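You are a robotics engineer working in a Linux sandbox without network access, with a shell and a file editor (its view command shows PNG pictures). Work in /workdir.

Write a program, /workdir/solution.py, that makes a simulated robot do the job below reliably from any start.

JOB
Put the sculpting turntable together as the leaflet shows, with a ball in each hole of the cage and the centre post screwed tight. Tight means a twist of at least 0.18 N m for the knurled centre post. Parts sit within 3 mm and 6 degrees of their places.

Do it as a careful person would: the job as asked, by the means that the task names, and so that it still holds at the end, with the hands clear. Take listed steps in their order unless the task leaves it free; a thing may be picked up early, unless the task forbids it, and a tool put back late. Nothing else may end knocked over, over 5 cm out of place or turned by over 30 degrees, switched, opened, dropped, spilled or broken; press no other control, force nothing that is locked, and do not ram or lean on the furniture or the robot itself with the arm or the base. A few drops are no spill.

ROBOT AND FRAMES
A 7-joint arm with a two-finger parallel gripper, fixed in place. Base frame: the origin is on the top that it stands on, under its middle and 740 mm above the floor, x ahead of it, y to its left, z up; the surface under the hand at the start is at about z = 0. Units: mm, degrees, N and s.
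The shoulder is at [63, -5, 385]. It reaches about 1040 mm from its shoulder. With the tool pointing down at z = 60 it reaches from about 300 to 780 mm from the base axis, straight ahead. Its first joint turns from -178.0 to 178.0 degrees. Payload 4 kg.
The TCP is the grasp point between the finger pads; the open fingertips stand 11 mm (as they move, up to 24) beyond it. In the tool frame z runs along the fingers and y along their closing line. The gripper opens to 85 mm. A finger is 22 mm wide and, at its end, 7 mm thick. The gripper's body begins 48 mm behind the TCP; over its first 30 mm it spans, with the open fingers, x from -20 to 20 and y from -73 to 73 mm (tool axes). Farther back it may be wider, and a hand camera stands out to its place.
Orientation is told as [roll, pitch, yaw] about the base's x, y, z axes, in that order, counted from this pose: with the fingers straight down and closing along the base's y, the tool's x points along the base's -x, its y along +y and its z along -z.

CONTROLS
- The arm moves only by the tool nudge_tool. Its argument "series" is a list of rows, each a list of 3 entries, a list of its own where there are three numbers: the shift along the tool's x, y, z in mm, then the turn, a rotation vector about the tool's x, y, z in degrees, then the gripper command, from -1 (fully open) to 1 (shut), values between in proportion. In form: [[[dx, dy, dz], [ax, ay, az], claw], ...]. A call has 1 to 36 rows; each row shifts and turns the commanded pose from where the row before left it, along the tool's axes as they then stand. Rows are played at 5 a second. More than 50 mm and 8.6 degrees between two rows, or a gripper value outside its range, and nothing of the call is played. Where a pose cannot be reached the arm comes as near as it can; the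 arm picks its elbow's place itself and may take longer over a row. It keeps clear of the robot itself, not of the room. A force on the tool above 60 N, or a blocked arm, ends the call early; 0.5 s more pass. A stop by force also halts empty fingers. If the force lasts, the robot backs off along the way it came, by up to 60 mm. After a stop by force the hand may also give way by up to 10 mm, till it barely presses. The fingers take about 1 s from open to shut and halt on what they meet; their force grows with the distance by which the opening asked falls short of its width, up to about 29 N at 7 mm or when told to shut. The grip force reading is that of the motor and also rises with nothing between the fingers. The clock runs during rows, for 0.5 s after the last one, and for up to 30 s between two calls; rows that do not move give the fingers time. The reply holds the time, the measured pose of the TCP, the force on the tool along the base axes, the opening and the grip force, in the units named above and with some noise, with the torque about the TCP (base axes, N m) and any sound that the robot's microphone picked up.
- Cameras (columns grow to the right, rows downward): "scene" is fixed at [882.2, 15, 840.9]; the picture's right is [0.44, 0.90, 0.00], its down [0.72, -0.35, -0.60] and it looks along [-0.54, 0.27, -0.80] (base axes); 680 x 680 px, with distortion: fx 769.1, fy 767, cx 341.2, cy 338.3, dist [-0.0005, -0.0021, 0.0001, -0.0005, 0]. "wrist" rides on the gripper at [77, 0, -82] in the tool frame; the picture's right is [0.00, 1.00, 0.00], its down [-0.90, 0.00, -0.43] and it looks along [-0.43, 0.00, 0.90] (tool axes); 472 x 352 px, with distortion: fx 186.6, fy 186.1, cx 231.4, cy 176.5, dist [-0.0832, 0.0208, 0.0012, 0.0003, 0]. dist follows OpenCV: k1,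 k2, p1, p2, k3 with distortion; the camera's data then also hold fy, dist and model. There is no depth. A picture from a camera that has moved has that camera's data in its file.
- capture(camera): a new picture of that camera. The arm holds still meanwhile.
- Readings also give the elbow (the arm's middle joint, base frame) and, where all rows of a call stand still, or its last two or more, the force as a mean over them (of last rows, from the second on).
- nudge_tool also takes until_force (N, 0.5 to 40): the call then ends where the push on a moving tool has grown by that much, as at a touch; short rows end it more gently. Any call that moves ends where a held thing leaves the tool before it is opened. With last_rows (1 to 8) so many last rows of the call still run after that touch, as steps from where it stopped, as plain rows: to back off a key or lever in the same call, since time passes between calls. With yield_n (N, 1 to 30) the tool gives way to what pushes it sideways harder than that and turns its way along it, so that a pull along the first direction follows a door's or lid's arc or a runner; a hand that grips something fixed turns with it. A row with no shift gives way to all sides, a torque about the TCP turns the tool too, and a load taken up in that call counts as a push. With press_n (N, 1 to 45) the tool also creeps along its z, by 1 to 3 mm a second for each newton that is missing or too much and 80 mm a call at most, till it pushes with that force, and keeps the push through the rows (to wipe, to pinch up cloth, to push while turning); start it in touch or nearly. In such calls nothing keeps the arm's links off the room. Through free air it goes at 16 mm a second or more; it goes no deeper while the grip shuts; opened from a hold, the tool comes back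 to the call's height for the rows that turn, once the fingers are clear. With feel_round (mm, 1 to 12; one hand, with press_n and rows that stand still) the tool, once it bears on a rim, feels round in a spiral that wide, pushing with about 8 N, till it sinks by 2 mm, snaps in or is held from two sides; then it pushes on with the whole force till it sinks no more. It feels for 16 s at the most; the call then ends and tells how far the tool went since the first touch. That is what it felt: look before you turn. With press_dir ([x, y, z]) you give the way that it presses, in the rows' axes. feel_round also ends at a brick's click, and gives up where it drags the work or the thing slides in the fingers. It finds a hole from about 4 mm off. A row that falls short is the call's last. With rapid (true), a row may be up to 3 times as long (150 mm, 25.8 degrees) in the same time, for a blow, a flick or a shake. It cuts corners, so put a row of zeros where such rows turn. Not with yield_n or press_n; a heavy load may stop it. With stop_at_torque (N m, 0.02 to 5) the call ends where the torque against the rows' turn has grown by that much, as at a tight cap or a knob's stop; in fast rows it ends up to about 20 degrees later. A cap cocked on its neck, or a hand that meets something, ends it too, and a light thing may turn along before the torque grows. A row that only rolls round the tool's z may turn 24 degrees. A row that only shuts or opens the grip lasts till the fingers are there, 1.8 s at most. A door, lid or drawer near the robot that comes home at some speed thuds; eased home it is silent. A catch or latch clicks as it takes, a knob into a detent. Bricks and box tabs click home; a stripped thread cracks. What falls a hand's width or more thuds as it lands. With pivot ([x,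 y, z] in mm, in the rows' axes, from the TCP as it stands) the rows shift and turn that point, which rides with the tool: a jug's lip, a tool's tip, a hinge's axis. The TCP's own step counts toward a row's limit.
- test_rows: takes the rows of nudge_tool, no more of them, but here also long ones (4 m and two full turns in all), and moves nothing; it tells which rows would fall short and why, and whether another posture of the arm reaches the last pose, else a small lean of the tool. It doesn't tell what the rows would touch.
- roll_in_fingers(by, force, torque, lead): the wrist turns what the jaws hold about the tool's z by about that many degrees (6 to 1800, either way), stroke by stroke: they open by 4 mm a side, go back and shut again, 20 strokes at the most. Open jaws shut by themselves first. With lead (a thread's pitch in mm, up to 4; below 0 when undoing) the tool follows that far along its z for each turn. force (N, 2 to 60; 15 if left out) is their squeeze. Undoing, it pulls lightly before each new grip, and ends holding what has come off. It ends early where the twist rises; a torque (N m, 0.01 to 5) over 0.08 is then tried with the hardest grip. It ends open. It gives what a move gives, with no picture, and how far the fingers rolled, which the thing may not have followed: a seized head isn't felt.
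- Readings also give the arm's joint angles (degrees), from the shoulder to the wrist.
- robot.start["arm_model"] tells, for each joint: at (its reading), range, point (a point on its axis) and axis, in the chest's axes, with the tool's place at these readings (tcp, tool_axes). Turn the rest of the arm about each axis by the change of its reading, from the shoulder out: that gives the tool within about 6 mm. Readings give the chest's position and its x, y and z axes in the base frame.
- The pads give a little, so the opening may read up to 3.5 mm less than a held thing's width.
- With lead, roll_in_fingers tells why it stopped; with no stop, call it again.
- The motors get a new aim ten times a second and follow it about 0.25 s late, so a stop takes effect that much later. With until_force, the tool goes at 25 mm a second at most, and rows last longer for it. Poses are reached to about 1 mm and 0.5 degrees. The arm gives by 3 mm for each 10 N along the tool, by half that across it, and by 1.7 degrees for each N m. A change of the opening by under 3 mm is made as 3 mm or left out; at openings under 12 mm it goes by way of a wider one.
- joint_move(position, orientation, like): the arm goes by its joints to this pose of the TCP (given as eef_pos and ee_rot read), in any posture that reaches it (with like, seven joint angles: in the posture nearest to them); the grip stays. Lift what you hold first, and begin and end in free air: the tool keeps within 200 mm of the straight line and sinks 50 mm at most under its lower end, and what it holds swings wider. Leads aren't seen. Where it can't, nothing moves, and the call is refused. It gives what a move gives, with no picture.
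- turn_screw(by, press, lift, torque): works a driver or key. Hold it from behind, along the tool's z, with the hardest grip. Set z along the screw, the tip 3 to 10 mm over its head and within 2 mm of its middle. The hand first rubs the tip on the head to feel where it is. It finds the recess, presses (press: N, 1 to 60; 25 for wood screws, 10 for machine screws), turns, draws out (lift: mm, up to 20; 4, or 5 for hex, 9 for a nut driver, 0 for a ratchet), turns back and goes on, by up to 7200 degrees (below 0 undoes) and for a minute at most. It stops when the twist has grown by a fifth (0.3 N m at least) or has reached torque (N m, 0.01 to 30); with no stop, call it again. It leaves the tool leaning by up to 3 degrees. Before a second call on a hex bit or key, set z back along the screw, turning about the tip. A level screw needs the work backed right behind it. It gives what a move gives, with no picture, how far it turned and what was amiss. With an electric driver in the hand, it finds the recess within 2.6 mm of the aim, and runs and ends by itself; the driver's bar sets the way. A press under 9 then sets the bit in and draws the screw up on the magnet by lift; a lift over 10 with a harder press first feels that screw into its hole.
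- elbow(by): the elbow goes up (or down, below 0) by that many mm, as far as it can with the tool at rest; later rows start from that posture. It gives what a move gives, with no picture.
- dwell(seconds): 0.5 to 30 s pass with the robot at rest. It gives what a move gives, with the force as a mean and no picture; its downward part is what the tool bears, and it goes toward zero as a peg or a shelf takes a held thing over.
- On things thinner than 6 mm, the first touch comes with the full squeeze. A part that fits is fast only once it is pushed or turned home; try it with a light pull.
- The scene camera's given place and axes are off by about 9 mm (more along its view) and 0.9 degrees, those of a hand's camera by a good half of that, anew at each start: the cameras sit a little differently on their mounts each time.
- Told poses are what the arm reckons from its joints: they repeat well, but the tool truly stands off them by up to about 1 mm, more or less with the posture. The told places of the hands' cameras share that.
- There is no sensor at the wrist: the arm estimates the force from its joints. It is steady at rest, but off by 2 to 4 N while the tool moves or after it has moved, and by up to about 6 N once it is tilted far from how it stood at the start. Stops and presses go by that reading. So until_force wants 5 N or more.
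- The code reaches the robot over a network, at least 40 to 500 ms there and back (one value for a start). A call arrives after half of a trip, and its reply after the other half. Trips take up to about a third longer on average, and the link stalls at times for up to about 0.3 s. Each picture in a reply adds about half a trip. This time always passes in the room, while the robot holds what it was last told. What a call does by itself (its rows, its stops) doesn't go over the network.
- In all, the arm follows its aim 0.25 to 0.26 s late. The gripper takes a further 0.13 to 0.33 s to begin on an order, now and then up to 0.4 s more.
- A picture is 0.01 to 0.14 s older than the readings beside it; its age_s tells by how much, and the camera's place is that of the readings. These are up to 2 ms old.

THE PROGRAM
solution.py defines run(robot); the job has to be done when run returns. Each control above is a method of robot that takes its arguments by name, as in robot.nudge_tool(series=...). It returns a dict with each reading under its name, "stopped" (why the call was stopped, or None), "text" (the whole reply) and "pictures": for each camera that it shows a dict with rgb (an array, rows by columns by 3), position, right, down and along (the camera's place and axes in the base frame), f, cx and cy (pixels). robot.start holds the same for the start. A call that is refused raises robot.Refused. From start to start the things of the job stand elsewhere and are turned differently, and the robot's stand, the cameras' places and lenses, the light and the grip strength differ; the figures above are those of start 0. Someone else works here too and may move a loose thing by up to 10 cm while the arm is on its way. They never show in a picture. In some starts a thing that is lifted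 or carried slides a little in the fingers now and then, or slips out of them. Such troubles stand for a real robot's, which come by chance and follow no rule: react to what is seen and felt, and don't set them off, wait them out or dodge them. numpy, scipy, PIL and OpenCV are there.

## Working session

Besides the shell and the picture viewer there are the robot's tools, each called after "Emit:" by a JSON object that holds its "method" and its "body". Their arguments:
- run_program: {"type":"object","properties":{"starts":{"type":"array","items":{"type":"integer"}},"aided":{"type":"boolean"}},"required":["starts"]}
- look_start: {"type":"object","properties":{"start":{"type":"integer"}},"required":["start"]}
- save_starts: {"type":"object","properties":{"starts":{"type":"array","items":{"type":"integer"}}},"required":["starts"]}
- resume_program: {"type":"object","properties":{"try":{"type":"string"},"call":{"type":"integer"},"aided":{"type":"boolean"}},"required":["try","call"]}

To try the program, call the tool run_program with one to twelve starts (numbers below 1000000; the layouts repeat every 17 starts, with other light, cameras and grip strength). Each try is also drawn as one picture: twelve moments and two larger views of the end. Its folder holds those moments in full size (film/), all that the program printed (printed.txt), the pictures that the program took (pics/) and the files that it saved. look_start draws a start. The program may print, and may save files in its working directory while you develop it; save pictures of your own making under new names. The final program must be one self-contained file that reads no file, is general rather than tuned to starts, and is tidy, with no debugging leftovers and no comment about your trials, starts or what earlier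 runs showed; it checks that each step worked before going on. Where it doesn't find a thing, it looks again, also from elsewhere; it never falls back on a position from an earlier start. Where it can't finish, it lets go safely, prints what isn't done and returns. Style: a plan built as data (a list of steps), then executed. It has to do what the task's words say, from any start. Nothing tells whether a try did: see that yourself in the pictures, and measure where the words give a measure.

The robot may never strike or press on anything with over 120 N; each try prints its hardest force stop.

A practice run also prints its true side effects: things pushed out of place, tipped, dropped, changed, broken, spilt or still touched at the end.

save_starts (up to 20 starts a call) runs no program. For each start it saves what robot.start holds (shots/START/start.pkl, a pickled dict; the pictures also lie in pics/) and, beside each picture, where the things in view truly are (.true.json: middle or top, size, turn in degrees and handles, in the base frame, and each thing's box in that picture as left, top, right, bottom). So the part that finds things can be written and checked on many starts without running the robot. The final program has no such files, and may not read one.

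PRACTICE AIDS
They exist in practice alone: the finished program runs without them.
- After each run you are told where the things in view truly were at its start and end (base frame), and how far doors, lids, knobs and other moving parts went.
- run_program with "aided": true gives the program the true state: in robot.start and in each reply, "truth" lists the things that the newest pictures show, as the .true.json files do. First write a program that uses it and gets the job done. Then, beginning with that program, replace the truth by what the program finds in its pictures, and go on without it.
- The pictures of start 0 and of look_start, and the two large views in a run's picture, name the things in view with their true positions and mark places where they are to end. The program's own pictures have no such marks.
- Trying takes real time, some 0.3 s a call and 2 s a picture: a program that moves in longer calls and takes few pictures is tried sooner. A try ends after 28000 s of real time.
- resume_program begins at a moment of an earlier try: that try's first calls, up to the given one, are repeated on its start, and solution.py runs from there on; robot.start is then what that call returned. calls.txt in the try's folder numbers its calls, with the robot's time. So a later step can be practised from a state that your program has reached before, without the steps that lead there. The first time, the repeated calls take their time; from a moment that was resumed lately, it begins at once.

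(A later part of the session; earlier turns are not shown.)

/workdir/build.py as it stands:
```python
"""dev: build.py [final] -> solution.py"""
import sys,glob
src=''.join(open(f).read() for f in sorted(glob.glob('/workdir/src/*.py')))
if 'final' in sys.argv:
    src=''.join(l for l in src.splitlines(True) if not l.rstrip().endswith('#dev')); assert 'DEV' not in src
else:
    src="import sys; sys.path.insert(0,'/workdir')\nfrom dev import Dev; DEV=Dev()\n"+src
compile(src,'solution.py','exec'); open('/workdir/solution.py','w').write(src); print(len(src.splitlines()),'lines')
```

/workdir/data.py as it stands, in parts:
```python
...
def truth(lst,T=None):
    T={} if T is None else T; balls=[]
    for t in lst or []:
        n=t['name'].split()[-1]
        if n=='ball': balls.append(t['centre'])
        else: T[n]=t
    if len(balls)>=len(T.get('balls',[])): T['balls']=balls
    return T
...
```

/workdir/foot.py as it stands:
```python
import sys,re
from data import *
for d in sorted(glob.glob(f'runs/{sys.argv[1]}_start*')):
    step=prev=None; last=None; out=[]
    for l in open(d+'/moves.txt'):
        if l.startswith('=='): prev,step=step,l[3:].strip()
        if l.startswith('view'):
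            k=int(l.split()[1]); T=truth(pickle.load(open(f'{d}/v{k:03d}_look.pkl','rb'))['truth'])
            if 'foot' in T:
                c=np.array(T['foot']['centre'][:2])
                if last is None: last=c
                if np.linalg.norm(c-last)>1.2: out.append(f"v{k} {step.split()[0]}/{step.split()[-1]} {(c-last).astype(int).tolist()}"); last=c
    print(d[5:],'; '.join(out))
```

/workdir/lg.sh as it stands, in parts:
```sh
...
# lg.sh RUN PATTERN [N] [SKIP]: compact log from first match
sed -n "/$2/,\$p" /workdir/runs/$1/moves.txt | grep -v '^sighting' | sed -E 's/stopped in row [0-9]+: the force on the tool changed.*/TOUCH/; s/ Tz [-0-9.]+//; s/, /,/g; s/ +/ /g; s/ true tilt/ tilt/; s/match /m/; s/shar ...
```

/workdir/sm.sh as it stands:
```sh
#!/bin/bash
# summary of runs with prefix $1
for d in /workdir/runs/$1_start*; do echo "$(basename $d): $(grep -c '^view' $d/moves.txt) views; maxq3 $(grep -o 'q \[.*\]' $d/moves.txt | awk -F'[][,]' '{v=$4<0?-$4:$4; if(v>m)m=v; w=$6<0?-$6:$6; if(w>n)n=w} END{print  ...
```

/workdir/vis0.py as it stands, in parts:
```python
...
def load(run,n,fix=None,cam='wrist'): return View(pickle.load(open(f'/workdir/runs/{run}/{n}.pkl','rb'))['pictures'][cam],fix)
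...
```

View /workdir/runs/018_start28/film.png

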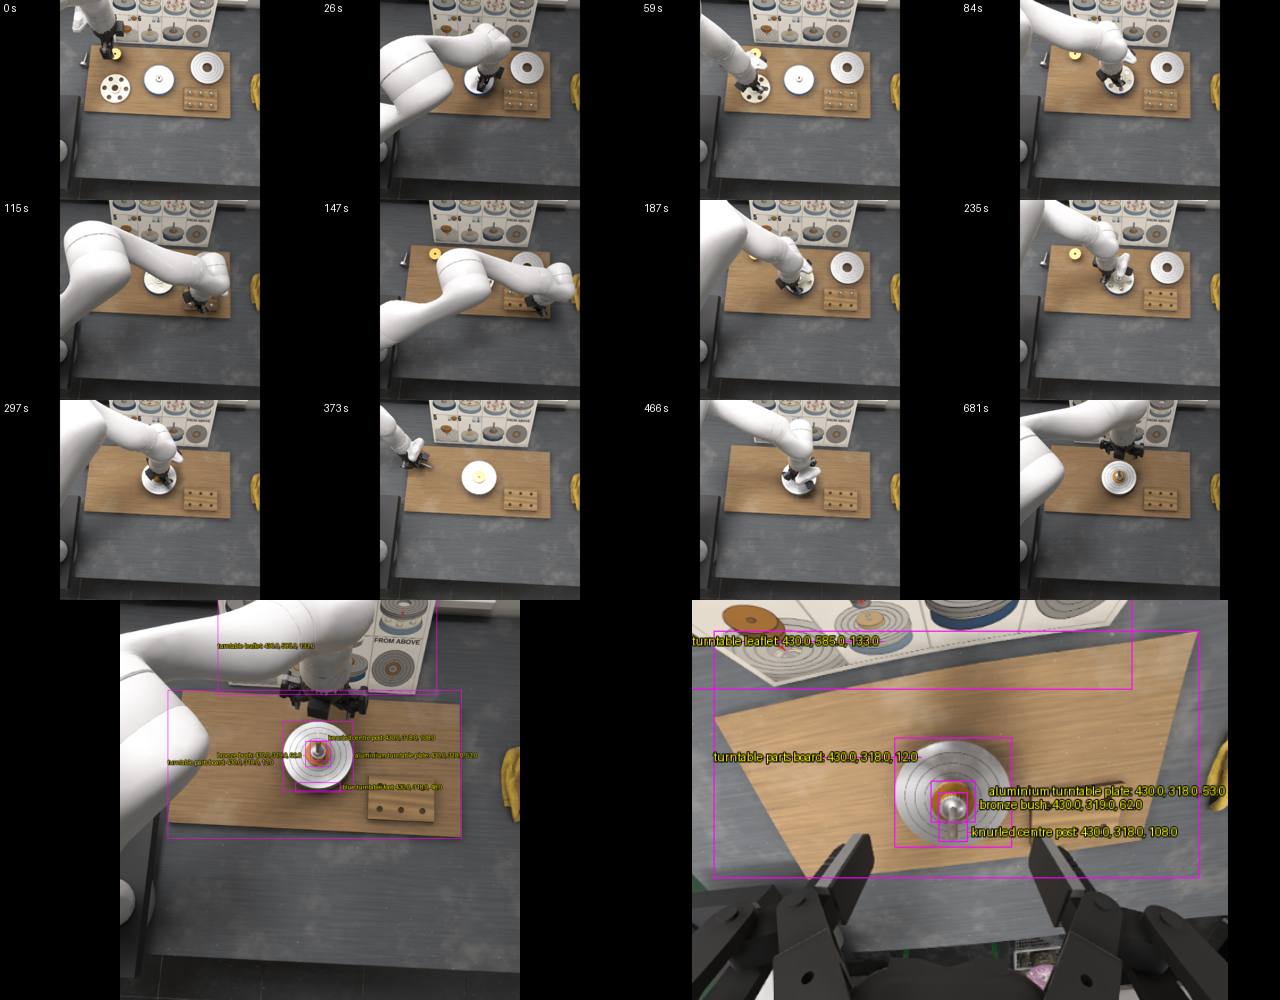

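```bash
cd /workdir; python3 build.py
```

```text
1494 lines
```

Emit:
{"method": "run_program", "body": {"starts": [30,33,31,34,35,37,43,36,40,41,44,39], "aided": true}}

```text
start 30: the program ran to its end; ended at 703 s after 295 calls; force stops 0; side effects: none; picture: runs/019_start30/film.png
truly, at the start (base frame, mm): white ball cage middle [245.0, 223.0, 20.0], turned 0.0 degrees; steel ball middle [565.0, 168.0, 31.0], turned 0.0 degrees; steel ball middle [610.0, 168.0, 31.0], turned 0.0 degrees; steel ball middle [655.0, 168.0, 31.0], turned 0.0 degrees; steel ball middle [565.0, 218.0, 31.0], turned 0.0 degrees; steel ball middle [610.0, 218.0, 31.0], turned 0.0 degrees; steel ball middle [655.0, 218.0, 31.0], turned 0.0 degrees; aluminium turntable plate middle [635.0, 333.0, 22.0], turned 0.0 degrees; bronze bush middle [449.0, 387.0, 23.0], turned -146.0 degrees; knurled centre post middle [189.0, 410.0, 20.0], turned 86.0 degrees
truly, at the end (base frame, mm): aluminium turntable plate middle [431.0, 268.0, 53.0], turned 6.0 degrees; bronze bush middle [431.0, 268.0, 62.0], turned -155.0 degrees; knurled centre post middle [431.0, 268.0, 108.0], turned 10.0 degrees; blue turntable foot middle [431.0, 268.0, 48.0], turned 0.0 degrees; turntable parts board middle [430.0, 268.0, 12.0], turned 0.0 degrees; turntable leaflet middle [430.0, 535.0, 133.0], turned 0.0 degrees
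centre post stood on its head: the part slipped out of the fingers
The post took a twist of 0.43 N m.
The turntable is put together.

start 33: the program ran to its end; ended at 777 s after 358 calls; force stops 0; side effects: none; picture: runs/019_start33/film.png
truly, at the start (base frame, mm): white ball cage middle [195.0, 273.0, 20.0], turned 0.0 degrees; steel ball middle [515.0, 218.0, 31.0], turned 0.0 degrees; steel ball middle [560.0, 218.0, 31.0], turned 0.0 degrees; steel ball middle [605.0, 218.0, 31.0], turned 0.0 degrees; steel ball middle [515.0, 268.0, 31.0], turned 0.0 degrees; steel ball middle [560.0, 268.0, 31.0], turned 0.0 degrees; steel ball middle [605.0, 268.0, 31.0], turned 0.0 degrees; aluminium turntable plate middle [536.0, 376.0, 22.0], turned -2.0 degrees; bronze bush middle [180.0, 427.0, 23.0], turned -179.0 degrees; knurled centre post middle [81.0, 423.0, 18.0], turned -154.0 degrees; turntable leaflet middle [380.0, 585.0, 133.0], turned 0.0 degrees; blue turntable foot middle [380.0, 318.0, 48.0], turned 0.0 degrees; turntable parts board middle [380.0, 318.0, 12.0], turned 0.0 degrees
truly, at the end (base frame, mm): aluminium turntable plate middle [380.0, 317.0, 53.0], turned 4.0 degrees; bronze bush middle [380.0, 318.0, 62.0], turned 20.0 degrees; knurled centre post middle [380.0, 318.0, 108.0], turned 152.0 degrees; blue turntable foot middle [380.0, 318.0, 48.0], turned -1.0 degrees; turntable parts board middle [380.0, 318.0, 12.0], turned 0.0 degrees; turntable leaflet middle [380.0, 585.0, 133.0], turned 0.0 degrees
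bush into the plate: the part slipped out of the fingers
centre post stood on its head: the part slipped out of the fingers
centre post onto the stud: the part slipped out of the fingers
The post took a twist of 0.36 N m.
The turntable is put together.

start 31: the program ran to its end; ended at 641 s after 265 calls; force stops 0; side effects: none; picture: runs/019_start31/film.png
truly, at the start (base frame, mm): white ball cage middle [245.0, 223.0, 20.0], turned 0.0 degrees; steel ball middle [565.0, 168.0, 31.0], turned 0.0 degrees; steel ball middle [610.0, 168.0, 31.0], turned 0.0 degrees; steel ball middle [655.0, 168.0, 31.0], turned 0.0 degrees; steel ball middle [565.0, 218.0, 31.0], turned 0.0 degrees; steel ball middle [610.0, 218.0, 31.0], turned 0.0 degrees; steel ball middle [655.0, 218.0, 31.0], turned 0.0 degrees; aluminium turntable plate middle [635.0, 333.0, 22.0], turned 0.0 degrees; bronze bush middle [312.0, 345.0, 23.0], turned 178.0 degrees; knurled centre post middle [199.0, 393.0, 23.0], turned -13.0 degrees; blue turntable foot middle [430.0, 268.0, 48.0], turned 0.0 degrees; turntable parts board middle [430.0, 268.0, 12.0], turned 0.0 degrees; turntable leaflet middle [430.0, 535.0, 133.0], turned 0.0 degrees
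truly, at the end (base frame, mm): aluminium turntable plate middle [431.0, 268.0, 53.0], turned 6.0 degrees; bronze bush middle [431.0, 268.0, 62.0], turned 180.0 degrees; knurled centre post middle [430.0, 268.0, 108.0], turned -35.0 degrees; blue turntable foot middle [430.0, 268.0, 48.0], turned 0.0 degrees; turntable parts board middle [430.0, 268.0, 12.0], turned 0.0 degrees; turntable leaflet middle [430.0, 535.0, 133.0], turned 0.0 degrees
The post took a twist of 0.42 N m.
The turntable is put together.

start 34: the program ran to its end; ended at 663 s after 266 calls; force stops 0; side effects: none; picture: runs/019_start34/film.png
truly, at the start (base frame, mm): white ball cage middle [195.0, 273.0, 20.0], turned 0.0 degrees; steel ball middle [515.0, 218.0, 31.0], turned 0.0 degrees; steel ball middle [560.0, 218.0, 31.0], turned 0.0 degrees; steel ball middle [605.0, 218.0, 31.0], turned 0.0 degrees; steel ball middle [515.0, 268.0, 31.0], turned 0.0 degrees; steel ball middle [560.0, 268.0, 31.0], turned 0.0 degrees; steel ball middle [605.0, 268.0, 31.0], turned 0.0 degrees; aluminium turntable plate middle [569.0, 381.0, 22.0], turned -15.0 degrees; bronze bush middle [298.0, 437.0, 23.0], turned -4.0 degrees; knurled centre post middle [113.0, 447.0, 23.0], turned -20.0 degrees; blue turntable foot middle [380.0, 318.0, 48.0], turned 0.0 degrees; turntable parts board middle [380.0, 318.0, 12.0], turned 0.0 degrees
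truly, at the end (base frame, mm): aluminium turntable plate middle [380.0, 319.0, 53.0], turned -8.0 degrees; bronze bush middle [380.0, 319.0, 62.0], turned -23.0 degrees; knurled centre post middle [380.0, 318.0, 108.0], turned -26.0 degrees; blue turntable foot middle [380.0, 318.0, 48.0], turned 0.0 degrees; turntable parts board middle [380.0, 318.0, 12.0], turned 0.0 degrees; turntable leaflet middle [380.0, 585.0, 133.0], turned 0.0 degrees
The post took a twist of 0.31 N m.
The turntable is put together.

start 35: the program ran to its end; ended at 650 s after 295 calls; force stops 0; side effects: none; picture: runs/019_start35/film.png
truly, at the start (base frame, mm): white ball cage middle [245.0, 223.0, 20.0], turned 0.0 degrees; steel ball middle [565.0, 168.0, 31.0], turned 0.0 degrees; steel ball middle [610.0, 168.0, 31.0], turned 0.0 degrees; steel ball middle [655.0, 168.0, 31.0], turned 0.0 degrees; steel ball middle [565.0, 218.0, 31.0], turned 0.0 degrees; steel ball middle [610.0, 218.0, 31.0], turned 0.0 degrees; steel ball middle [655.0, 218.0, 31.0], turned 0.0 degrees; aluminium turntable plate middle [635.0, 333.0, 22.0], turned 0.0 degrees; bronze bush middle [290.0, 353.0, 23.0], turned 0.0 degrees; knurled centre post middle [172.0, 314.0, 23.0], turned -146.0 degrees; blue turntable foot middle [430.0, 268.0, 48.0], turned 0.0 degrees; turntable parts board middle [430.0, 268.0, 12.0], turned 0.0 degrees
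truly, at the end (base frame, mm): white ball cage middle [430.0, 267.0, 42.0], turned -15.0 degrees; aluminium turntable plate middle [430.0, 267.0, 53.0], turned 6.0 degrees; bronze bush middle [430.0, 267.0, 62.0], turned -22.0 degrees; knurled centre post middle [430.0, 267.0, 108.0], turned 9.0 degrees; blue turntable foot middle [430.0, 267.0, 48.0], turned 0.0 degrees; turntable parts board middle [430.0, 268.0, 12.0], turned 0.0 degrees; turntable leaflet middle [430.0, 535.0, 133.0], turned 0.0 degrees
The post took a twist of 0.32 N m.
The turntable is put together.

start 37: the program ran to its end; ended at 613 s after 274 calls; force stops 0; side effects: none; picture: runs/019_start37/film.png
truly, at the start (base frame, mm): white ball cage middle [245.0, 173.0, 20.0], turned 0.0 degrees; steel ball middle [565.0, 118.0, 31.0], turned 0.0 degrees; steel ball middle [610.0, 118.0, 31.0], turned 0.0 degrees; steel ball middle [655.0, 118.0, 31.0], turned 0.0 degrees; steel ball middle [565.0, 168.0, 31.0], turned 0.0 degrees; steel ball middle [610.0, 168.0, 31.0], turned 0.0 degrees; steel ball middle [655.0, 168.0, 31.0], turned 0.0 degrees; aluminium turntable plate middle [616.0, 284.0, 22.0], turned 163.0 degrees; bronze bush middle [396.0, 341.0, 23.0], turned 104.0 degrees; knurled centre post middle [129.0, 311.0, 17.0], turned 156.0 degrees; blue turntable foot middle [430.0, 218.0, 48.0], turned 0.0 degrees; turntable parts board middle [430.0, 218.0, 12.0], turned 0.0 degrees
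truly, at the end (base frame, mm): aluminium turntable plate middle [430.0, 219.0, 53.0], turned 166.0 degrees; bronze bush middle [431.0, 218.0, 62.0], turned 69.0 degrees; knurled centre post middle [430.0, 218.0, 108.0], turned -11.0 degrees; blue turntable foot middle [430.0, 218.0, 48.0], turned 0.0 degrees; turntable parts board middle [430.0, 218.0, 12.0], turned 0.0 degrees; turntable leaflet middle [430.0, 485.0, 133.0], turned 0.0 degrees
cage over the spindle: the part slipped out of the fingers
The post took a twist of 0.45 N m.
The turntable is put together.

start 43: the program ran to its end; ended at 748 s after 304 calls; force stops 0; side effects: none; picture: runs/019_start43/film.png
truly, at the start (base frame, mm): white ball cage middle [245.0, 223.0, 20.0], turned 0.0 degrees; steel ball middle [565.0, 168.0, 31.0], turned 0.0 degrees; steel ball middle [610.0, 168.0, 31.0], turned 0.0 degrees; steel ball middle [655.0, 168.0, 31.0], turned 0.0 degrees; steel ball middle [565.0, 218.0, 31.0], turned 0.0 degrees; steel ball middle [610.0, 218.0, 31.0], turned 0.0 degrees; steel ball middle [655.0, 218.0, 31.0], turned 0.0 degrees; aluminium turntable plate middle [635.0, 333.0, 22.0], turned 0.0 degrees; bronze bush middle [301.0, 350.0, 23.0], turned 67.0 degrees; knurled centre post middle [176.0, 369.0, 23.0], turned 95.0 degrees; blue turntable foot middle [430.0, 268.0, 48.0], turned 0.0 degrees; turntable leaflet middle [430.0, 535.0, 133.0], turned 0.0 degrees; turntable parts board middle [430.0, 268.0, 12.0], turned 0.0 degrees
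truly, at the end (base frame, mm): aluminium turntable plate middle [429.0, 269.0, 53.0], turned 4.0 degrees; bronze bush middle [429.0, 269.0, 62.0], turned 38.0 degrees; knurled centre post middle [430.0, 268.0, 108.0], turned -38.0 degrees; blue turntable foot middle [430.0, 268.0, 48.0], turned 0.0 degrees; turntable parts board middle [430.0, 268.0, 12.0], turned 0.0 degrees; turntable leaflet middle [430.0, 535.0, 133.0], turned 0.0 degrees
bush into the plate: the fingers closed on 0.0 mm, not on 50.2 mm
The post took a twist of 0.31 N m.
The turntable is put together.

start 36: the program ran to its end; ended at 620 s after 289 calls; force stops 0; side effects: none; picture: runs/019_start36/film.png
truly, at the start (base frame, mm): white ball cage middle [245.0, 223.0, 20.0], turned 0.0 degrees; steel ball middle [565.0, 168.0, 31.0], turned 0.0 degrees; steel ball middle [610.0, 168.0, 31.0], turned 0.0 degrees; steel ball middle [655.0, 168.0, 31.0], turned 0.0 degrees; steel ball middle [565.0, 218.0, 31.0], turned 0.0 degrees; steel ball middle [610.0, 218.0, 31.0], turned 0.0 degrees; steel ball middle [655.0, 218.0, 31.0], turned 0.0 degrees; aluminium turntable plate middle [635.0, 333.0, 22.0], turned 0.0 degrees; bronze bush middle [270.0, 378.0, 23.0], turned 72.0 degrees; knurled centre post middle [173.0, 371.0, 23.0], turned 119.0 degrees; turntable leaflet middle [430.0, 535.0, 133.0], turned 0.0 degrees; blue turntable foot middle [430.0, 268.0, 48.0], turned 0.0 degrees; turntable parts board middle [430.0, 268.0, 12.0], turned 0.0 degrees
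truly, at the end (base frame, mm): white ball cage middle [431.0, 267.0, 42.0], turned -15.0 degrees; aluminium turntable plate middle [431.0, 267.0, 53.0], turned 5.0 degrees; bronze bush middle [431.0, 267.0, 62.0], turned 47.0 degrees; knurled centre post middle [431.0, 267.0, 108.0], turned 10.0 degrees; blue turntable foot middle [431.0, 267.0, 48.0], turned 0.0 degrees; turntable parts board middle [430.0, 268.0, 12.0], turned 0.0 degrees; turntable leaflet middle [430.0, 535.0, 133.0], turned 0.0 degrees
The post took a twist of 0.29 N m.
The turntable is put together.

start 40: the program ran to its end; ended at 698 s after 319 calls; force stops 0; side effects: none; picture: runs/019_start40/film.png
truly, at the start (base frame, mm): white ball cage middle [248.0, 173.0, 20.0], turned 171.0 degrees; steel ball middle [565.0, 168.0, 31.0], turned 0.0 degrees; steel ball middle [610.0, 168.0, 31.0], turned 0.0 degrees; steel ball middle [655.0, 168.0, 31.0], turned 0.0 degrees; steel ball middle [565.0, 218.0, 31.0], turned 0.0 degrees; steel ball middle [610.0, 218.0, 31.0], turned 0.0 degrees; steel ball middle [655.0, 218.0, 31.0], turned 0.0 degrees; aluminium turntable plate middle [635.0, 333.0, 22.0], turned 0.0 degrees; bronze bush middle [304.0, 300.0, 23.0], turned -138.0 degrees; knurled centre post middle [86.0, 340.0, 11.0], turned 176.0 degrees
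truly, at the end (base frame, mm): aluminium turntable plate middle [431.0, 268.0, 53.0], turned 5.0 degrees; bronze bush middle [431.0, 268.0, 62.0], turned 94.0 degrees; knurled centre post middle [431.0, 268.0, 108.0], turned -140.0 degrees; blue turntable foot middle [431.0, 268.0, 48.0], turned 0.0 degrees; turntable parts board middle [430.0, 268.0, 12.0], turned 0.0 degrees; turntable leaflet middle [430.0, 535.0, 133.0], turned 0.0 degrees
centre post stood on its head: the part slipped out of the fingers
centre post onto the stud: the part slipped out of the fingers
The post took a twist of 0.31 N m.
The turntable is put together.

start 41: the program ran to its end; ended at 691 s after 324 calls; force stops 0; side effects: none; picture: runs/019_start41/film.png
truly, at the start (base frame, mm): white ball cage middle [129.0, -242.0, 20.0], turned -98.0 degrees; steel ball middle [168.0, -565.0, 31.0], turned -90.0 degrees; steel ball middle [168.0, -610.0, 31.0], turned -90.0 degrees; steel ball middle [168.0, -655.0, 31.0], turned -90.0 degrees; steel ball middle [218.0, -565.0, 31.0], turned -90.0 degrees; steel ball middle [218.0, -610.0, 31.0], turned -90.0 degrees; steel ball middle [218.0, -655.0, 31.0], turned -90.0 degrees; aluminium turntable plate middle [333.0, -635.0, 22.0], turned -90.0 degrees; bronze bush middle [375.0, -266.0, 23.0], turned -139.0 degrees; knurled centre post middle [377.0, -124.0, 17.0], turned 82.0 degrees; blue turntable foot middle [268.0, -430.0, 48.0], turned -90.0 degrees; turntable parts board middle [268.0, -430.0, 12.0], turned -90.0 degrees; turntable leaflet middle [535.0, -430.0, 133.0], turned -90.0 degrees
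truly, at the end (base frame, mm): aluminium turntable plate middle [267.0, -431.0, 53.0], turned -99.0 degrees; bronze bush middle [267.0, -431.0, 62.0], turned -144.0 degrees; knurled centre post middle [267.0, -431.0, 108.0], turned -111.0 degrees; blue turntable foot middle [267.0, -431.0, 48.0], turned -101.0 degrees; turntable parts board middle [268.0, -430.0, 12.0], turned -90.0 degrees; turntable leaflet middle [535.0, -430.0, 133.0], turned -90.0 degrees
centre post onto the stud: the part slipped out of the fingers
The post took a twist of 0.36 N m.
The turntable is put together.

start 44: the program ran to its end; ended at 686 s after 316 calls; force stops 0; side effects: none; picture: runs/019_start44/film.png
truly, at the start (base frame, mm): white ball cage middle [245.0, 223.0, 20.0], turned 0.0 degrees; steel ball middle [565.0, 168.0, 31.0], turned 0.0 degrees; steel ball middle [610.0, 168.0, 31.0], turned 0.0 degrees; steel ball middle [655.0, 168.0, 31.0], turned 0.0 degrees; steel ball middle [565.0, 218.0, 31.0], turned 0.0 degrees; steel ball middle [610.0, 218.0, 31.0], turned 0.0 degrees; steel ball middle [655.0, 218.0, 31.0], turned 0.0 degrees; aluminium turntable plate middle [635.0, 333.0, 22.0], turned 0.0 degrees; bronze bush middle [496.0, 387.0, 23.0], turned -146.0 degrees; knurled centre post middle [133.0, 365.0, 23.0], turned -86.0 degrees; blue turntable foot middle [430.0, 268.0, 48.0], turned 0.0 degrees; turntable parts board middle [430.0, 268.0, 12.0], turned 0.0 degrees
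truly, at the end (base frame, mm): aluminium turntable plate middle [430.0, 268.0, 53.0], turned 2.0 degrees; bronze bush middle [431.0, 267.0, 62.0], turned -153.0 degrees; knurled centre post middle [431.0, 267.0, 108.0], turned 14.0 degrees; blue turntable foot middle [431.0, 267.0, 48.0], turned 0.0 degrees; turntable parts board middle [430.0, 268.0, 12.0], turned 0.0 degrees; turntable leaflet middle [430.0, 535.0, 133.0], turned 0.0 degrees
The post took a twist of 0.40 N m.
The turntable is put together.

start 39: the program ran to its end; ended at 597 s after 252 calls; force stops 0; side effects: none; picture: runs/019_start39/film.png
truly, at the start (base frame, mm): white ball cage middle [195.0, 273.0, 20.0], turned 0.0 degrees; steel ball middle [515.0, 218.0, 31.0], turned 0.0 degrees; steel ball middle [560.0, 218.0, 31.0], turned 0.0 degrees; steel ball middle [605.0, 218.0, 31.0], turned 0.0 degrees; steel ball middle [515.0, 268.0, 31.0], turned 0.0 degrees; steel ball middle [560.0, 268.0, 31.0], turned 0.0 degrees; steel ball middle [605.0, 268.0, 31.0], turned 0.0 degrees; aluminium turntable plate middle [585.0, 383.0, 22.0], turned 0.0 degrees; bronze bush middle [185.0, 423.0, 23.0], turned 9.0 degrees; knurled centre post middle [61.0, 450.0, 17.0], turned 139.0 degrees; turntable leaflet middle [380.0, 585.0, 133.0], turned 0.0 degrees
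truly, at the end (base frame, mm): white ball cage middle [380.0, 319.0, 42.0], turned -19.0 degrees; aluminium turntable plate middle [379.0, 319.0, 53.0], turned 10.0 degrees; bronze bush middle [379.0, 320.0, 62.0], turned -23.0 degrees; knurled centre post middle [380.0, 319.0, 108.0], turned 22.0 degrees; blue turntable foot middle [380.0, 319.0, 48.0], turned 0.0 degrees; turntable parts board middle [380.0, 318.0, 12.0], turned 0.0 degrees; turntable leaflet middle [380.0, 585.0, 133.0], turned 0.0 degrees
The post took a twist of 0.37 N m.
The turntable is put together.
```

```bash
cd /workdir; ./sm.sh 019 | grep start; python3 foot.py 019; for d in runs/019_start*; do echo ${d#*start} $(grep '^wring' $d/moves.txt | awk '{printf "%s ", $3}') '|' $(grep '^rolled' $d/moves.txt | awk '{printf "%s ", $2}') '|' $(grep '^short' $d/moves.txt | grep -v ball| awk '{printf "%s %s ", $2,$3}'); done
python3 - <<'EOF'
from data import *
d='runs/019_start41'
for l in open(d+'/moves.txt'):
    if l.startswith('=='): step=l.strip()
    if l.startswith('view'):
        k=int(l.split()[1]); T=truth(pickle.load(open(f'{d}/v{k:03d}_look.pkl','rb'))['truth'])
        if 'foot' in T and k>36: print(k,step,T['foot']['yaw'],T['foot']['centre'])
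EOF
```

```text
019_start30: 54 views; maxq3 64 maxq5 54; jm 0
019_start31: 48 views; maxq3 67 maxq5  54; jm 0
019_start33: 66 views; maxq3 63 maxq5  63; jm 0
019_start34: 51 views; maxq3 68 maxq5  60; jm 0
019_start35: 50 views; maxq3 71 maxq5  83; jm 0
019_start36: 50 views; maxq3 60 maxq5 55; jm 0
019_start37: 53 views; maxq3 71 maxq5  69; jm 0
019_start39: 47 views; maxq3  72 maxq5 58; jm 0
019_start40: 57 views; maxq3 59 maxq5 55; jm 0
019_start41: 59 views; maxq3 63 maxq5 61; jm 0
019_start43: 55 views; maxq3 60 maxq5 56; jm 0
019_start44: 53 views; maxq3 71 maxq5  82; jm 0
019_start30 
019_start31 
019_start33 
019_start34 
019_start35 
019_start36 v49 centre/post_on_stud [1, -1]
019_start37 
019_start39 
019_start40 
019_start41 v58 centre/post_on_stud [-1, -1]
019_start43 
019_start44 v53 centre/post_tight [1, -1]
30 0.43 | 900.0 820.0 233.0 | cage -0.2 plate -0.5 bush -0.5 post 1.6
31 0.21 0.2 0.42 | 900.0 820.0 219.0 | cage -0.5 plate -0.5 bush -0.5 post -0.1
33 0.36 | 900.0 820.0 695.0 | cage -0.1 plate -0.4 bush -0.4 post 0.7
34 0.12 0.09 0.11 0.04 -0.02 -0.05 -0.22 -0.08 0.24 0.31 | 900.0 820.0 233.0 | cage -0.6 plate -0.3 bush -0.5 post 0.1
35 0.08 0.16 0.08 0.14 0.19 -0.01 -0.09 -0.02 -0.2 0.32 | 900.0 820.0 233.0 | cage -0.2 plate -0.6 bush -0.3 post -0.3
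36 0.2 0.22 0.29 | 900.0 820.0 233.0 | cage 0.0 plate -0.2 bush -0.5 post 0.3
37 0.2 0.45 | 900.0 820.0 259.0 | cage -0.6 plate -0.4 bush -0.5 post 0.0
39 0.37 | 900.0 820.0 233.0 | cage -0.3 plate -0.4 bush -0.2 post -0.2
40 0.31 | 900.0 820.0 439.0 | cage -0.5 plate -0.5 bush 0.3 post -0.0
41 0.0 -0.03 0.16 -0.11 -0.01 -0.25 -0.25 -0.29 -0.09 -0.21 -0.07 0.17 -0.05 0.23 0.13 -0.08 0.36 | 900.0 820.0 233.0 | cage -0.3 plate -0.3 bush 4.7 post -0.1
43 0.17 0.18 0.13 0.17 0.08 0.06 -0.05 -0.19 -0.14 0.11 0.31 | 900.0 820.0 233.0 | cage -0.5 plate 2.2 bush -0.7 post 0.3
44 0.06 0.25 0.04 0.17 0.06 -0.03 0.0 0.4 | 900.0 820.0 219.0 | cage -0.5 plate 4.1 bush -0.2 post -0.1
37 == bush into the plate stack -90.0 [268.0, -430.0, 48.0]
38 == bush into the plate stack -90.0 [268.0, -430.0, 48.0]
39 == bush into the plate stack -90.0 [268.0, -430.0, 48.0]
40 == bush into the plate sits -90.0 [268.0, -430.0, 48.0]
41 == centre post stood on its head stand_post -90.0 [268.0, -430.0, 48.0]
42 == centre post stood on its head stand_post -90.0 [268.0, -430.0, 48.0]
43 == centre post stood on its head stand_post -90.0 [268.0, -430.0, 48.0]
44 == centre post stood on its head stand_post -90.0 [268.0, -430.0, 48.0]
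45 == centre post stood on its head stand_post -90.0 [268.0, -430.0, 48.0]
46 == centre post stood on its head stand_post -90.0 [268.0, -430.0, 48.0]
47 == centre post stood on its head post_stands -90.0 [268.0, -430.0, 48.0]
48 == centre post onto the stud start_post -90.0 [268.0, -430.0, 48.0]
49 == centre post onto the stud start_post -90.0 [268.0, -430.0, 48.0]
50 == centre post onto the stud post_on_stud -90.0 [268.0, -430.0, 48.0]
51 == centre post onto the stud post_on_stud -90.0 [268.0, -430.0, 48.0]
52 == centre post onto the stud post_on_stud -90.0 [268.0, -430.0, 48.0]
53 == centre post onto the stud post_on_stud -90.0 [268.0, -430.0, 48.0]
54 == centre post onto the stud start_post -90.0 [268.0, -430.0, 48.0]
55 == centre post onto the stud start_post -90.0 [268.0, -430.0, 48.0]
56 == centre post onto the stud start_post -90.0 [268.0, -430.0, 48.0]
57 == centre post onto the stud start_post -90.0 [268.0, -430.0, 48.0]
58 == centre post onto the stud post_on_stud -90.0 [267.0, -431.0, 48.0]
59 == centre post screwed tight post_tight -101.0 [267.0, -431.0, 48.0]
```

```bash
cd /workdir; for d in runs/019_start*; do grep -n -B4 '^!!' $d/moves.txt | grep -v '^[0-9]*-lie\|^[0-9]*-view' | sed -E 's/ q \[[^]]*\]//; s/ Tz [-0-9.]+//; s/, /,/g; s/ +/ /g' | cut -c1-150 | sed "s/^/${d#*start} /"; done
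```

```text
30 351- 347.2 [193.8,382.5,44.4] [0.0,0.2,-87.8] F [0.6,-0.6,1.5] op 29.6 
30 352-hold post [-6.6 0. 13.8] 106.8
30 353- 349.2 [194.4,382.1,69.3] [0.0,0.2,-87.8] F [1.2,0.8,-0.5] op 29.6 
30 354- 350.6 [194.2,381.6,140.7] [0.1,0.2,-87.8] F [-1.1,0.4,1.2] op 0.0 stopped in row 3: the held thing left the tool; the commanded pose is now the m
30 355:!! the part slipped out of the fingers
33 329-hold bush [ 0. 0. 33.7] 0.0
33 330- 283.0 [180.9,426.7,70.7] [-0.3,0.0,-105.9] F [0.0,-0.4,-3.8] op 49.6 
33 331- 284.2 [180.3,426.0,141.0] [0.2,0.0,-105.9] F [2.2,0.0,-0.2] op 49.3 
33 332- 284.8 [183.2,425.0,140.3] [0.2,0.1,-106.4] F [0.6,-1.3,0.8] op 22.7 stopped in row 1: the held thing left the tool; the commanded pose is now the
33 333:!! the part slipped out of the fingers
33 --
33 406-hold post [-33. 0. 25.2] 82.1
33 407- 359.4 [81.4,422.1,63.7] [0.2,-4.0,-151.1] F [-1.5,-0.2,-0.5] op 9.9 
33 408- 360.8 [81.2,421.8,139.9] [-0.1,-3.8,-151.1] F [0.5,0.5,-0.4] op 9.9 
33 409- 362.3 [176.8,431.3,139.1] [-0.5,-4.1,-141.7] F [0.9,-1.7,2.4] op 0.0 stopped in row 6: the held thing left the tool; the commanded pose is now th
33 410:!! the part slipped out of the fingers
33 --
33 497- 481.5 [558.4,238.7,50.5] [-0.2,0.0,-154.7] F [0.8,-0.6,2.1] op 29.4 
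33 498-hold post [ 0.1 0. 26.5] 0.0
33 499- 483.3 [558.3,239.3,75.0] [0.1,-0.3,-154.6] F [-0.5,-0.2,-1.0] op 29.4 
33 500- 484.8 [558.0,239.4,139.8] [0.1,-0.2,-154.6] F [1.1,-0.8,0.6] op 0.0 stopped in row 3: the held thing left the tool; the commanded pose is now the
33 501:!! the part slipped out of the fingers
37 71- 56.8 [244.6,172.2,42.9] [-0.2,0.1,-136.9] F [-0.9,0.5,0.0] op 44.0 
37 72-hold cage [-0. 0. 30.9] 0.1
37 73- 58.6 [245.0,172.7,68.2] [-0.2,0.1,-136.9] F [-1.0,-0.6,-0.7] op 40.0 
37 74- 59.2 [244.4,172.9,71.8] [0.3,0.1,-136.9] F [-1.8,-0.3,-0.8] op 16.8 stopped in row 1: the held thing left the tool; the commanded pose is now the 
37 75:!! the part slipped out of the fingers
40 372-hold post [32.4 0. 9.8] -101.0
40 373- 329.4 [87.4,343.7,53.0] [0.0,0.0,-98.5] F [-0.8,1.3,-0.9] op 10.0 
40 374- 330.6 [86.5,343.4,139.8] [0.0,-0.1,-98.5] F [-2.0,0.9,-1.2] op 10.0 
40 375- 334.0 [190.1,325.9,139.9] [-0.1,0.0,159.9] F [-1.8,1.5,0.2] op 0.0 stopped in row 15: the held thing left the tool; the commanded pose is now the
40 376:!! the part slipped out of the fingers
40 --
40 429- 403.6 [612.0,199.7,51.6] [0.1,0.0,-160.1] F [-0.7,0.5,0.2] op 45.6 
40 430- 405.2 [611.9,199.6,51.6] [0.1,0.0,-160.1] F [-0.9,-0.3,0.7] op 29.7 
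40 431-hold post [ 0.2 0. 27.6] 0.0
40 432- 406.7 [611.4,199.6,73.1] [0.1,0.0,-160.1] F [-2.0,0.9,0.8] op 10.0 stopped in row 5: the held thing left the tool; the commanded pose is now the 
40 433:!! the part slipped out of the fingers
41 421- 401.4 [192.9,-609.0,49.2] [0.2,0.2,102.3] F [1.4,-0.7,2.7] op 29.7 
41 422-hold post [-0.7 0. 25.2] 0.2
41 423- 403.1 [192.5,-608.9,74.5] [0.1,0.3,102.4] F [0.5,-0.2,0.4] op 29.7 
41 424- 404.5 [192.3,-608.9,140.0] [0.1,0.3,102.4] F [1.1,0.6,1.9] op 0.0 stopped in row 3: the held thing left the tool; the commanded pose is now the m
41 425:!! the part slipped out of the fingers
43 316- 320.4 [301.2,349.6,45.9] [0.0,0.1,-124.3] F [-0.3,0.9,0.6] op 0.0 
43 317- 321.8 [301.2,349.6,45.9] [0.0,0.1,-124.3] F [-0.3,1.0,0.6] op 0.0 
43 318- 323.8 [301.1,349.6,45.8] [0.0,0.1,-124.3] F [-0.3,1.0,0.6] op 63.5 
43 319- 326.1 [301.4,350.5,95.9] [0.0,0.1,-124.3] F [-0.3,2.2,-2.4] op 63.5 
43 320:!! the fingers closed on 0.0 mm,not on 50.2 mm
```

```bash
cd /workdir; for s in 41 34 43; do echo "--- $s"; sed -n '/tighten_post/,/post_tight/p' runs/019_start$s/moves.txt | grep -v '^wring' | sed -E 's/ q \[.*, (-?[0-9]+)\]/ q7 \1/; s/, /,/g; s/ +/ /g' | cut -c1-150; done
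```

```text
--- 41
== centre post screwed tight tighten_post
 467.1 [229.0,-441.6,194.9] [0.3,0.0,15.7] F [4.0,-0.8,1.2] Tz -0.02 op 45.9 q7 -68 
 472.5 [267.0,-431.2,194.9] [-0.3,-0.1,-174.4] F [0.8,-0.9,2.3] Tz -0.09 op 45.9 q7 64 
 474.7 [267.0,-431.1,129.0] [0.2,-0.3,-174.5] F [-0.3,-0.4,4.1] Tz 0.0 op 45.9 q7 63 
 475.4 [267.6,-431.0,129.5] [0.0,0.2,-174.1] F [0.8,-0.5,2.9] Tz 0.04 op 45.9 q7 64 
 478.2 [267.4,-431.6,104.4] [0.0,0.1,-174.1] F [1.2,-2.8,5.9] Tz -0.05 op 45.9 q7 64 
 544.2 [267.7,-430.6,101.3] [0.2,-0.2,5.4] F [1.1,0.2,1.5] Tz -0.08 op 46.7 q7 -73 
rolled 900.0 6 None
 608.6 [267.6,-430.8,97.9] [0.4,-0.1,-95.1] F [2.4,0.1,3.8] Tz -0.07 op 45.9 q7 -160 
rolled 820.0 6 None
 649.2 [267.4,-430.3,97.8] [-0.2,-0.4,71.2] F [0.0,-2.3,1.3] Tz 0.05 op 44.8 q7 -22 the twist at the wrist rose to the torque asked for
rolled 233.0 4 the twist at the wrist rose to the torque asked for
 650.0 [267.4,-430.3,97.8] [-0.2,-0.4,71.2] F [0.0,-2.3,1.4] Tz 0.06 op 44.8 q7 -22 
 653.9 [267.8,-430.1,100.3] [-0.1,-0.2,-174.2] F [1.2,-0.9,0.9] Tz 0.09 op 44.8 q7 59 
 655.5 [267.6,-430.3,100.6] [-0.1,-0.2,-174.3] F [1.5,-0.3,0.7] Tz 0.17 op 45.1 q7 59 
 657.0 [267.6,-430.2,100.7] [-0.1,-0.2,-174.3] F [1.4,0.1,1.2] Tz 0.2 op 32.1 q7 59 
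 658.6 [267.5,-430.1,100.7] [-0.1,0.3,-176.7] F [1.4,-0.4,1.8] Tz 0.17 op 32.1 q7 58 
 660.2 [267.7,-430.1,100.7] [0.1,-0.4,-179.9] F [1.3,0.2,2.2] Tz 0.14 op 32.1 q7 55 
 661.7 [267.5,-430.1,100.6] [0.1,-0.1,176.9] F [-1.8,-0.4,2.8] Tz 0.33 op 32.1 q7 53 
 663.3 [268.0,-430.1,100.6] [0.1,-0.1,173.7] F [0.5,-1.1,3.3] Tz 0.06 op 32.1 q7 51 
 664.9 [267.4,-430.1,100.6] [0.0,-0.1,170.8] F [0.7,-1.1,4.0] Tz 0.16 op 31.6 q7 49 
 666.5 [267.3,-430.1,100.6] [-0.1,-0.1,167.5] F [0.6,-1.7,4.5] Tz -0.08 op 31.6 q7 46 
 668.0 [267.3,-430.0,100.6] [-0.1,-0.1,164.6] F [-1.0,-0.4,4.6] Tz -0.08 op 31.3 q7 44 
 669.6 [267.5,-430.1,100.6] [-0.1,0.0,161.7] F [1.7,-0.2,4.0] Tz -0.12 op 30.8 q7 42 
 671.2 [267.3,-429.9,100.6] [0.1,0.0,158.3] F [1.8,-0.3,3.1] Tz 0.08 op 30.5 q7 40 
 672.7 [267.9,-430.3,100.7] [0.0,-0.1,155.6] F [0.2,0.7,3.1] Tz -0.04 op 29.7 q7 38 
 674.3 [268.3,-430.4,100.7] [-0.1,-0.1,153.2] F [-0.4,-1.0,3.3] Tz 0.1 op 29.7 q7 36 
 675.9 [268.1,-430.4,100.7] [-0.1,0.0,150.3] F [2.6,-1.5,2.7] Tz 0.34 op 29.7 q7 34 
 677.4 [267.7,-430.3,100.7] [-0.1,0.1,147.1] F [1.4,-1.8,1.8] Tz 0.12 op 29.7 q7 32 
 679.0 [266.7,-430.2,100.7] [0.0,0.1,144.1] F [1.6,0.5,5.5] Tz 0.4 op 29.7 q7 30 
 680.6 [266.7,-430.2,100.6] [0.0,-0.3,140.7] F [-1.1,0.1,8.3] Tz 0.3 op 29.7 q7 28 
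 682.1 [266.9,-430.6,100.6] [0.1,-0.3,137.6] F [-0.9,0.4,7.0] Tz 0.09 op 30.0 q7 25 
 683.7 [267.2,-430.8,100.5] [0.2,0.0,134.8] F [-1.9,0.1,6.3] Tz 0.53 op 30.0 q7 23 
 685.0 [268.0,-430.5,99.6] [0.2,0.0,134.3] F [-0.8,0.8,3.8] Tz 0.16 op 45.9 q7 23 
 687.2 [268.0,-430.2,195.0] [0.2,0.1,134.3] F [-0.2,1.0,1.3] Tz -0.18 op 45.9 q7 22 
== centre post screwed tight post_tight
--- 34
== centre post screwed tight tighten_post
 444.5 [395.2,281.6,194.9] [0.3,0.0,115.0] F [-1.2,0.3,-1.8] Tz -0.04 op 46.1 q7 -89 
 450.3 [378.7,319.1,194.5] [0.1,0.0,-64.9] F [-0.7,-0.4,-0.2] Tz 0.0 op 46.1 q7 49 
 452.7 [378.1,319.9,130.4] [0.0,0.0,-64.9] F [-1.2,-0.4,0.4] Tz 0.04 op 46.1 q7 45 
 453.7 [379.0,318.3,130.0] [0.1,0.0,-64.9] F [-1.3,-0.8,-0.3] Tz 0.02 op 46.1 q7 45 
 456.7 [378.4,318.5,105.4] [0.0,0.0,-64.9] F [-2.1,-0.4,0.4] Tz -0.05 op 46.1 q7 44 
 523.1 [379.5,317.9,103.1] [-0.3,-0.4,114.6] F [-0.2,0.4,-0.6] Tz 0.01 op 47.3 q7 -84 
rolled 900.0 6 None
 587.2 [379.0,318.1,100.7] [-0.1,-0.4,14.4] F [-0.4,0.0,-0.3] Tz -0.01 op 45.2 q7 -164 
rolled 820.0 6 None
 628.0 [380.1,318.2,100.3] [-0.1,0.1,179.7] F [-1.2,0.3,-0.9] Tz 0.06 op 45.2 q7 -40 the twist at the wrist rose to the torque asked for
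rolled 233.0 4 the twist at the wrist rose to the torque asked for
 632.2 [380.3,318.4,100.2] [0.3,0.1,-64.9] F [-1.2,-0.3,-1.8] Tz -0.01 op 45.2 q7 41 
 634.1 [380.3,318.4,100.3] [0.3,0.0,-64.9] F [-1.2,-0.4,-1.8] Tz -0.02 op 45.2 q7 41 
 635.7 [379.8,318.0,100.4] [-0.5,0.0,-64.9] F [-0.8,-1.3,-1.1] Tz -0.02 op 32.0 q7 41 
 637.5 [379.7,318.2,100.5] [0.1,0.0,-67.9] F [0.4,0.0,-1.6] Tz 0.1 op 32.0 q7 38 
 639.3 [379.9,317.5,100.6] [-0.1,-0.1,-70.9] F [-1.3,-2.0,0.1] Tz 0.07 op 32.0 q7 36 
 641.1 [379.8,317.6,100.6] [0.1,0.1,-74.0] F [-1.1,-2.2,-0.5] Tz 0.09 op 31.6 q7 34 
 642.9 [379.6,318.0,100.4] [-0.1,-0.1,-76.8] F [-1.8,-2.3,-1.4] Tz 0.02 op 31.6 q7 32 
 644.8 [379.5,318.9,100.4] [-0.1,0.2,-80.2] F [-2.7,-2.9,-0.2] Tz -0.04 op 31.3 q7 30 
 646.5 [379.6,319.3,100.4] [-0.3,0.1,-83.0] F [-2.8,-1.6,0.6] Tz -0.07 op 30.8 q7 28 
 648.4 [379.7,318.7,100.3] [-0.1,0.2,-86.3] F [-4.2,-0.7,1.5] Tz -0.24 op 30.4 q7 26 
 650.2 [379.9,318.4,100.3] [-0.3,0.0,-89.2] F [-5.1,-1.3,1.3] Tz -0.1 op 29.6 q7 24 
 652.0 [379.9,318.2,100.3] [-0.2,0.0,-91.7] F [-4.8,-2.2,0.7] Tz 0.22 op 29.6 q7 22 
 653.8 [379.8,318.2,100.3] [0.1,0.2,-94.6] F [-4.8,-1.2,-0.8] Tz 0.29 op 29.6 q7 19 
 655.5 [381.9,318.1,100.5] [0.5,0.0,-95.2] F [0.4,-0.8,-0.7] Tz -0.06 op 46.1 q7 19 
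 657.9 [381.6,317.9,195.7] [0.1,0.2,-95.2] F [0.1,-1.8,-1.0] Tz -0.02 op 46.4 q7 23 
== centre post screwed tight post_tight
--- 43
== centre post screwed tight tighten_post
 529.0 [447.1,233.5,195.3] [-0.1,0.1,116.0] F [-0.8,0.8,-0.6] Tz -0.05 op 45.9 q7 -66 
 534.7 [428.3,270.1,195.5] [0.4,0.0,-74.1] F [-1.2,0.2,0.0] Tz -0.13 op 45.9 q7 65 
 537.2 [428.6,270.1,127.7] [-0.1,0.1,-73.8] F [-0.7,0.5,0.3] Tz -0.01 op 45.9 q7 65 
 540.2 [428.9,270.0,102.6] [0.0,0.1,-73.8] F [-0.7,1.7,0.0] Tz 0.02 op 45.9 q7 65 
 606.4 [430.0,267.8,99.6] [0.2,-0.7,105.4] F [-0.8,-0.5,0.6] Tz -0.23 op 47.7 q7 -79 
rolled 900.0 6 None
 670.2 [430.4,267.8,97.8] [0.4,0.0,5.1] F [-1.6,-0.3,-0.5] Tz 0.05 op 47.1 q7 -164 
rolled 820.0 6 None
 710.9 [429.5,267.9,97.7] [-0.5,-0.4,169.0] F [-1.1,0.7,-0.5] Tz -0.03 op 45.3 q7 -38 the twist at the wrist rose to the torque asked for
rolled 233.0 4 the twist at the wrist rose to the torque asked for
 715.3 [429.3,267.3,100.2] [0.1,0.2,-74.1] F [-1.0,0.3,-0.6] Tz -0.04 op 45.3 q7 43 
 717.1 [429.3,267.4,100.4] [0.2,0.2,-74.1] F [-1.1,0.5,-0.6] Tz -0.04 op 45.3 q7 43 
 718.9 [429.7,267.5,100.5] [0.2,0.2,-74.1] F [-0.4,0.8,0.2] Tz 0.0 op 31.6 q7 43 
 720.7 [429.8,268.2,100.5] [0.1,-0.1,-76.4] F [0.4,-0.4,-0.3] Tz 0.13 op 31.9 q7 41 
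 722.6 [429.8,268.1,100.5] [0.2,0.0,-79.7] F [1.5,0.8,-0.3] Tz 0.14 op 31.9 q7 38 
 724.4 [429.9,268.3,100.5] [-0.1,0.0,-83.1] F [2.2,1.7,0.5] Tz 0.09 op 31.9 q7 36 
 726.2 [429.9,267.8,100.5] [0.0,0.1,-86.1] F [1.2,1.5,0.2] Tz 0.13 op 31.6 q7 34 
 728.1 [429.7,267.2,100.5] [0.0,0.2,-89.0] F [1.8,1.2,0.3] Tz 0.04 op 31.6 q7 32 
 729.9 [429.7,267.3,100.6] [0.0,-0.1,-92.3] F [2.5,1.1,0.0] Tz 0.02 op 31.3 q7 30 
 731.8 [429.6,267.2,100.6] [-0.1,0.3,-95.5] F [3.6,1.8,0.5] Tz -0.09 op 30.7 q7 28 
 733.6 [429.6,267.3,100.6] [0.0,0.1,-98.6] F [2.7,1.0,-0.5] Tz -0.23 op 30.1 q7 25 
 735.5 [429.4,267.0,100.6] [0.1,0.1,-100.8] F [2.1,0.4,0.5] Tz -0.18 op 29.4 q7 23 
 737.3 [429.5,267.4,100.6] [0.0,-0.3,-103.4] F [3.4,-2.0,-0.2] Tz 0.07 op 29.4 q7 22 
 739.2 [429.4,267.3,100.6] [0.1,0.2,-106.7] F [1.9,-0.9,0.0] Tz 0.27 op 29.4 q7 19 
 740.8 [428.1,267.9,100.3] [0.1,0.2,-107.3] F [-0.5,-0.3,-1.1] Tz -0.05 op 45.9 q7 19 
 743.2 [429.0,268.0,195.3] [0.1,0.3,-107.3] F [-1.1,-0.2,0.0] Tz -0.2 op 45.9 q7 22 
== centre post screwed tight post_tight
```

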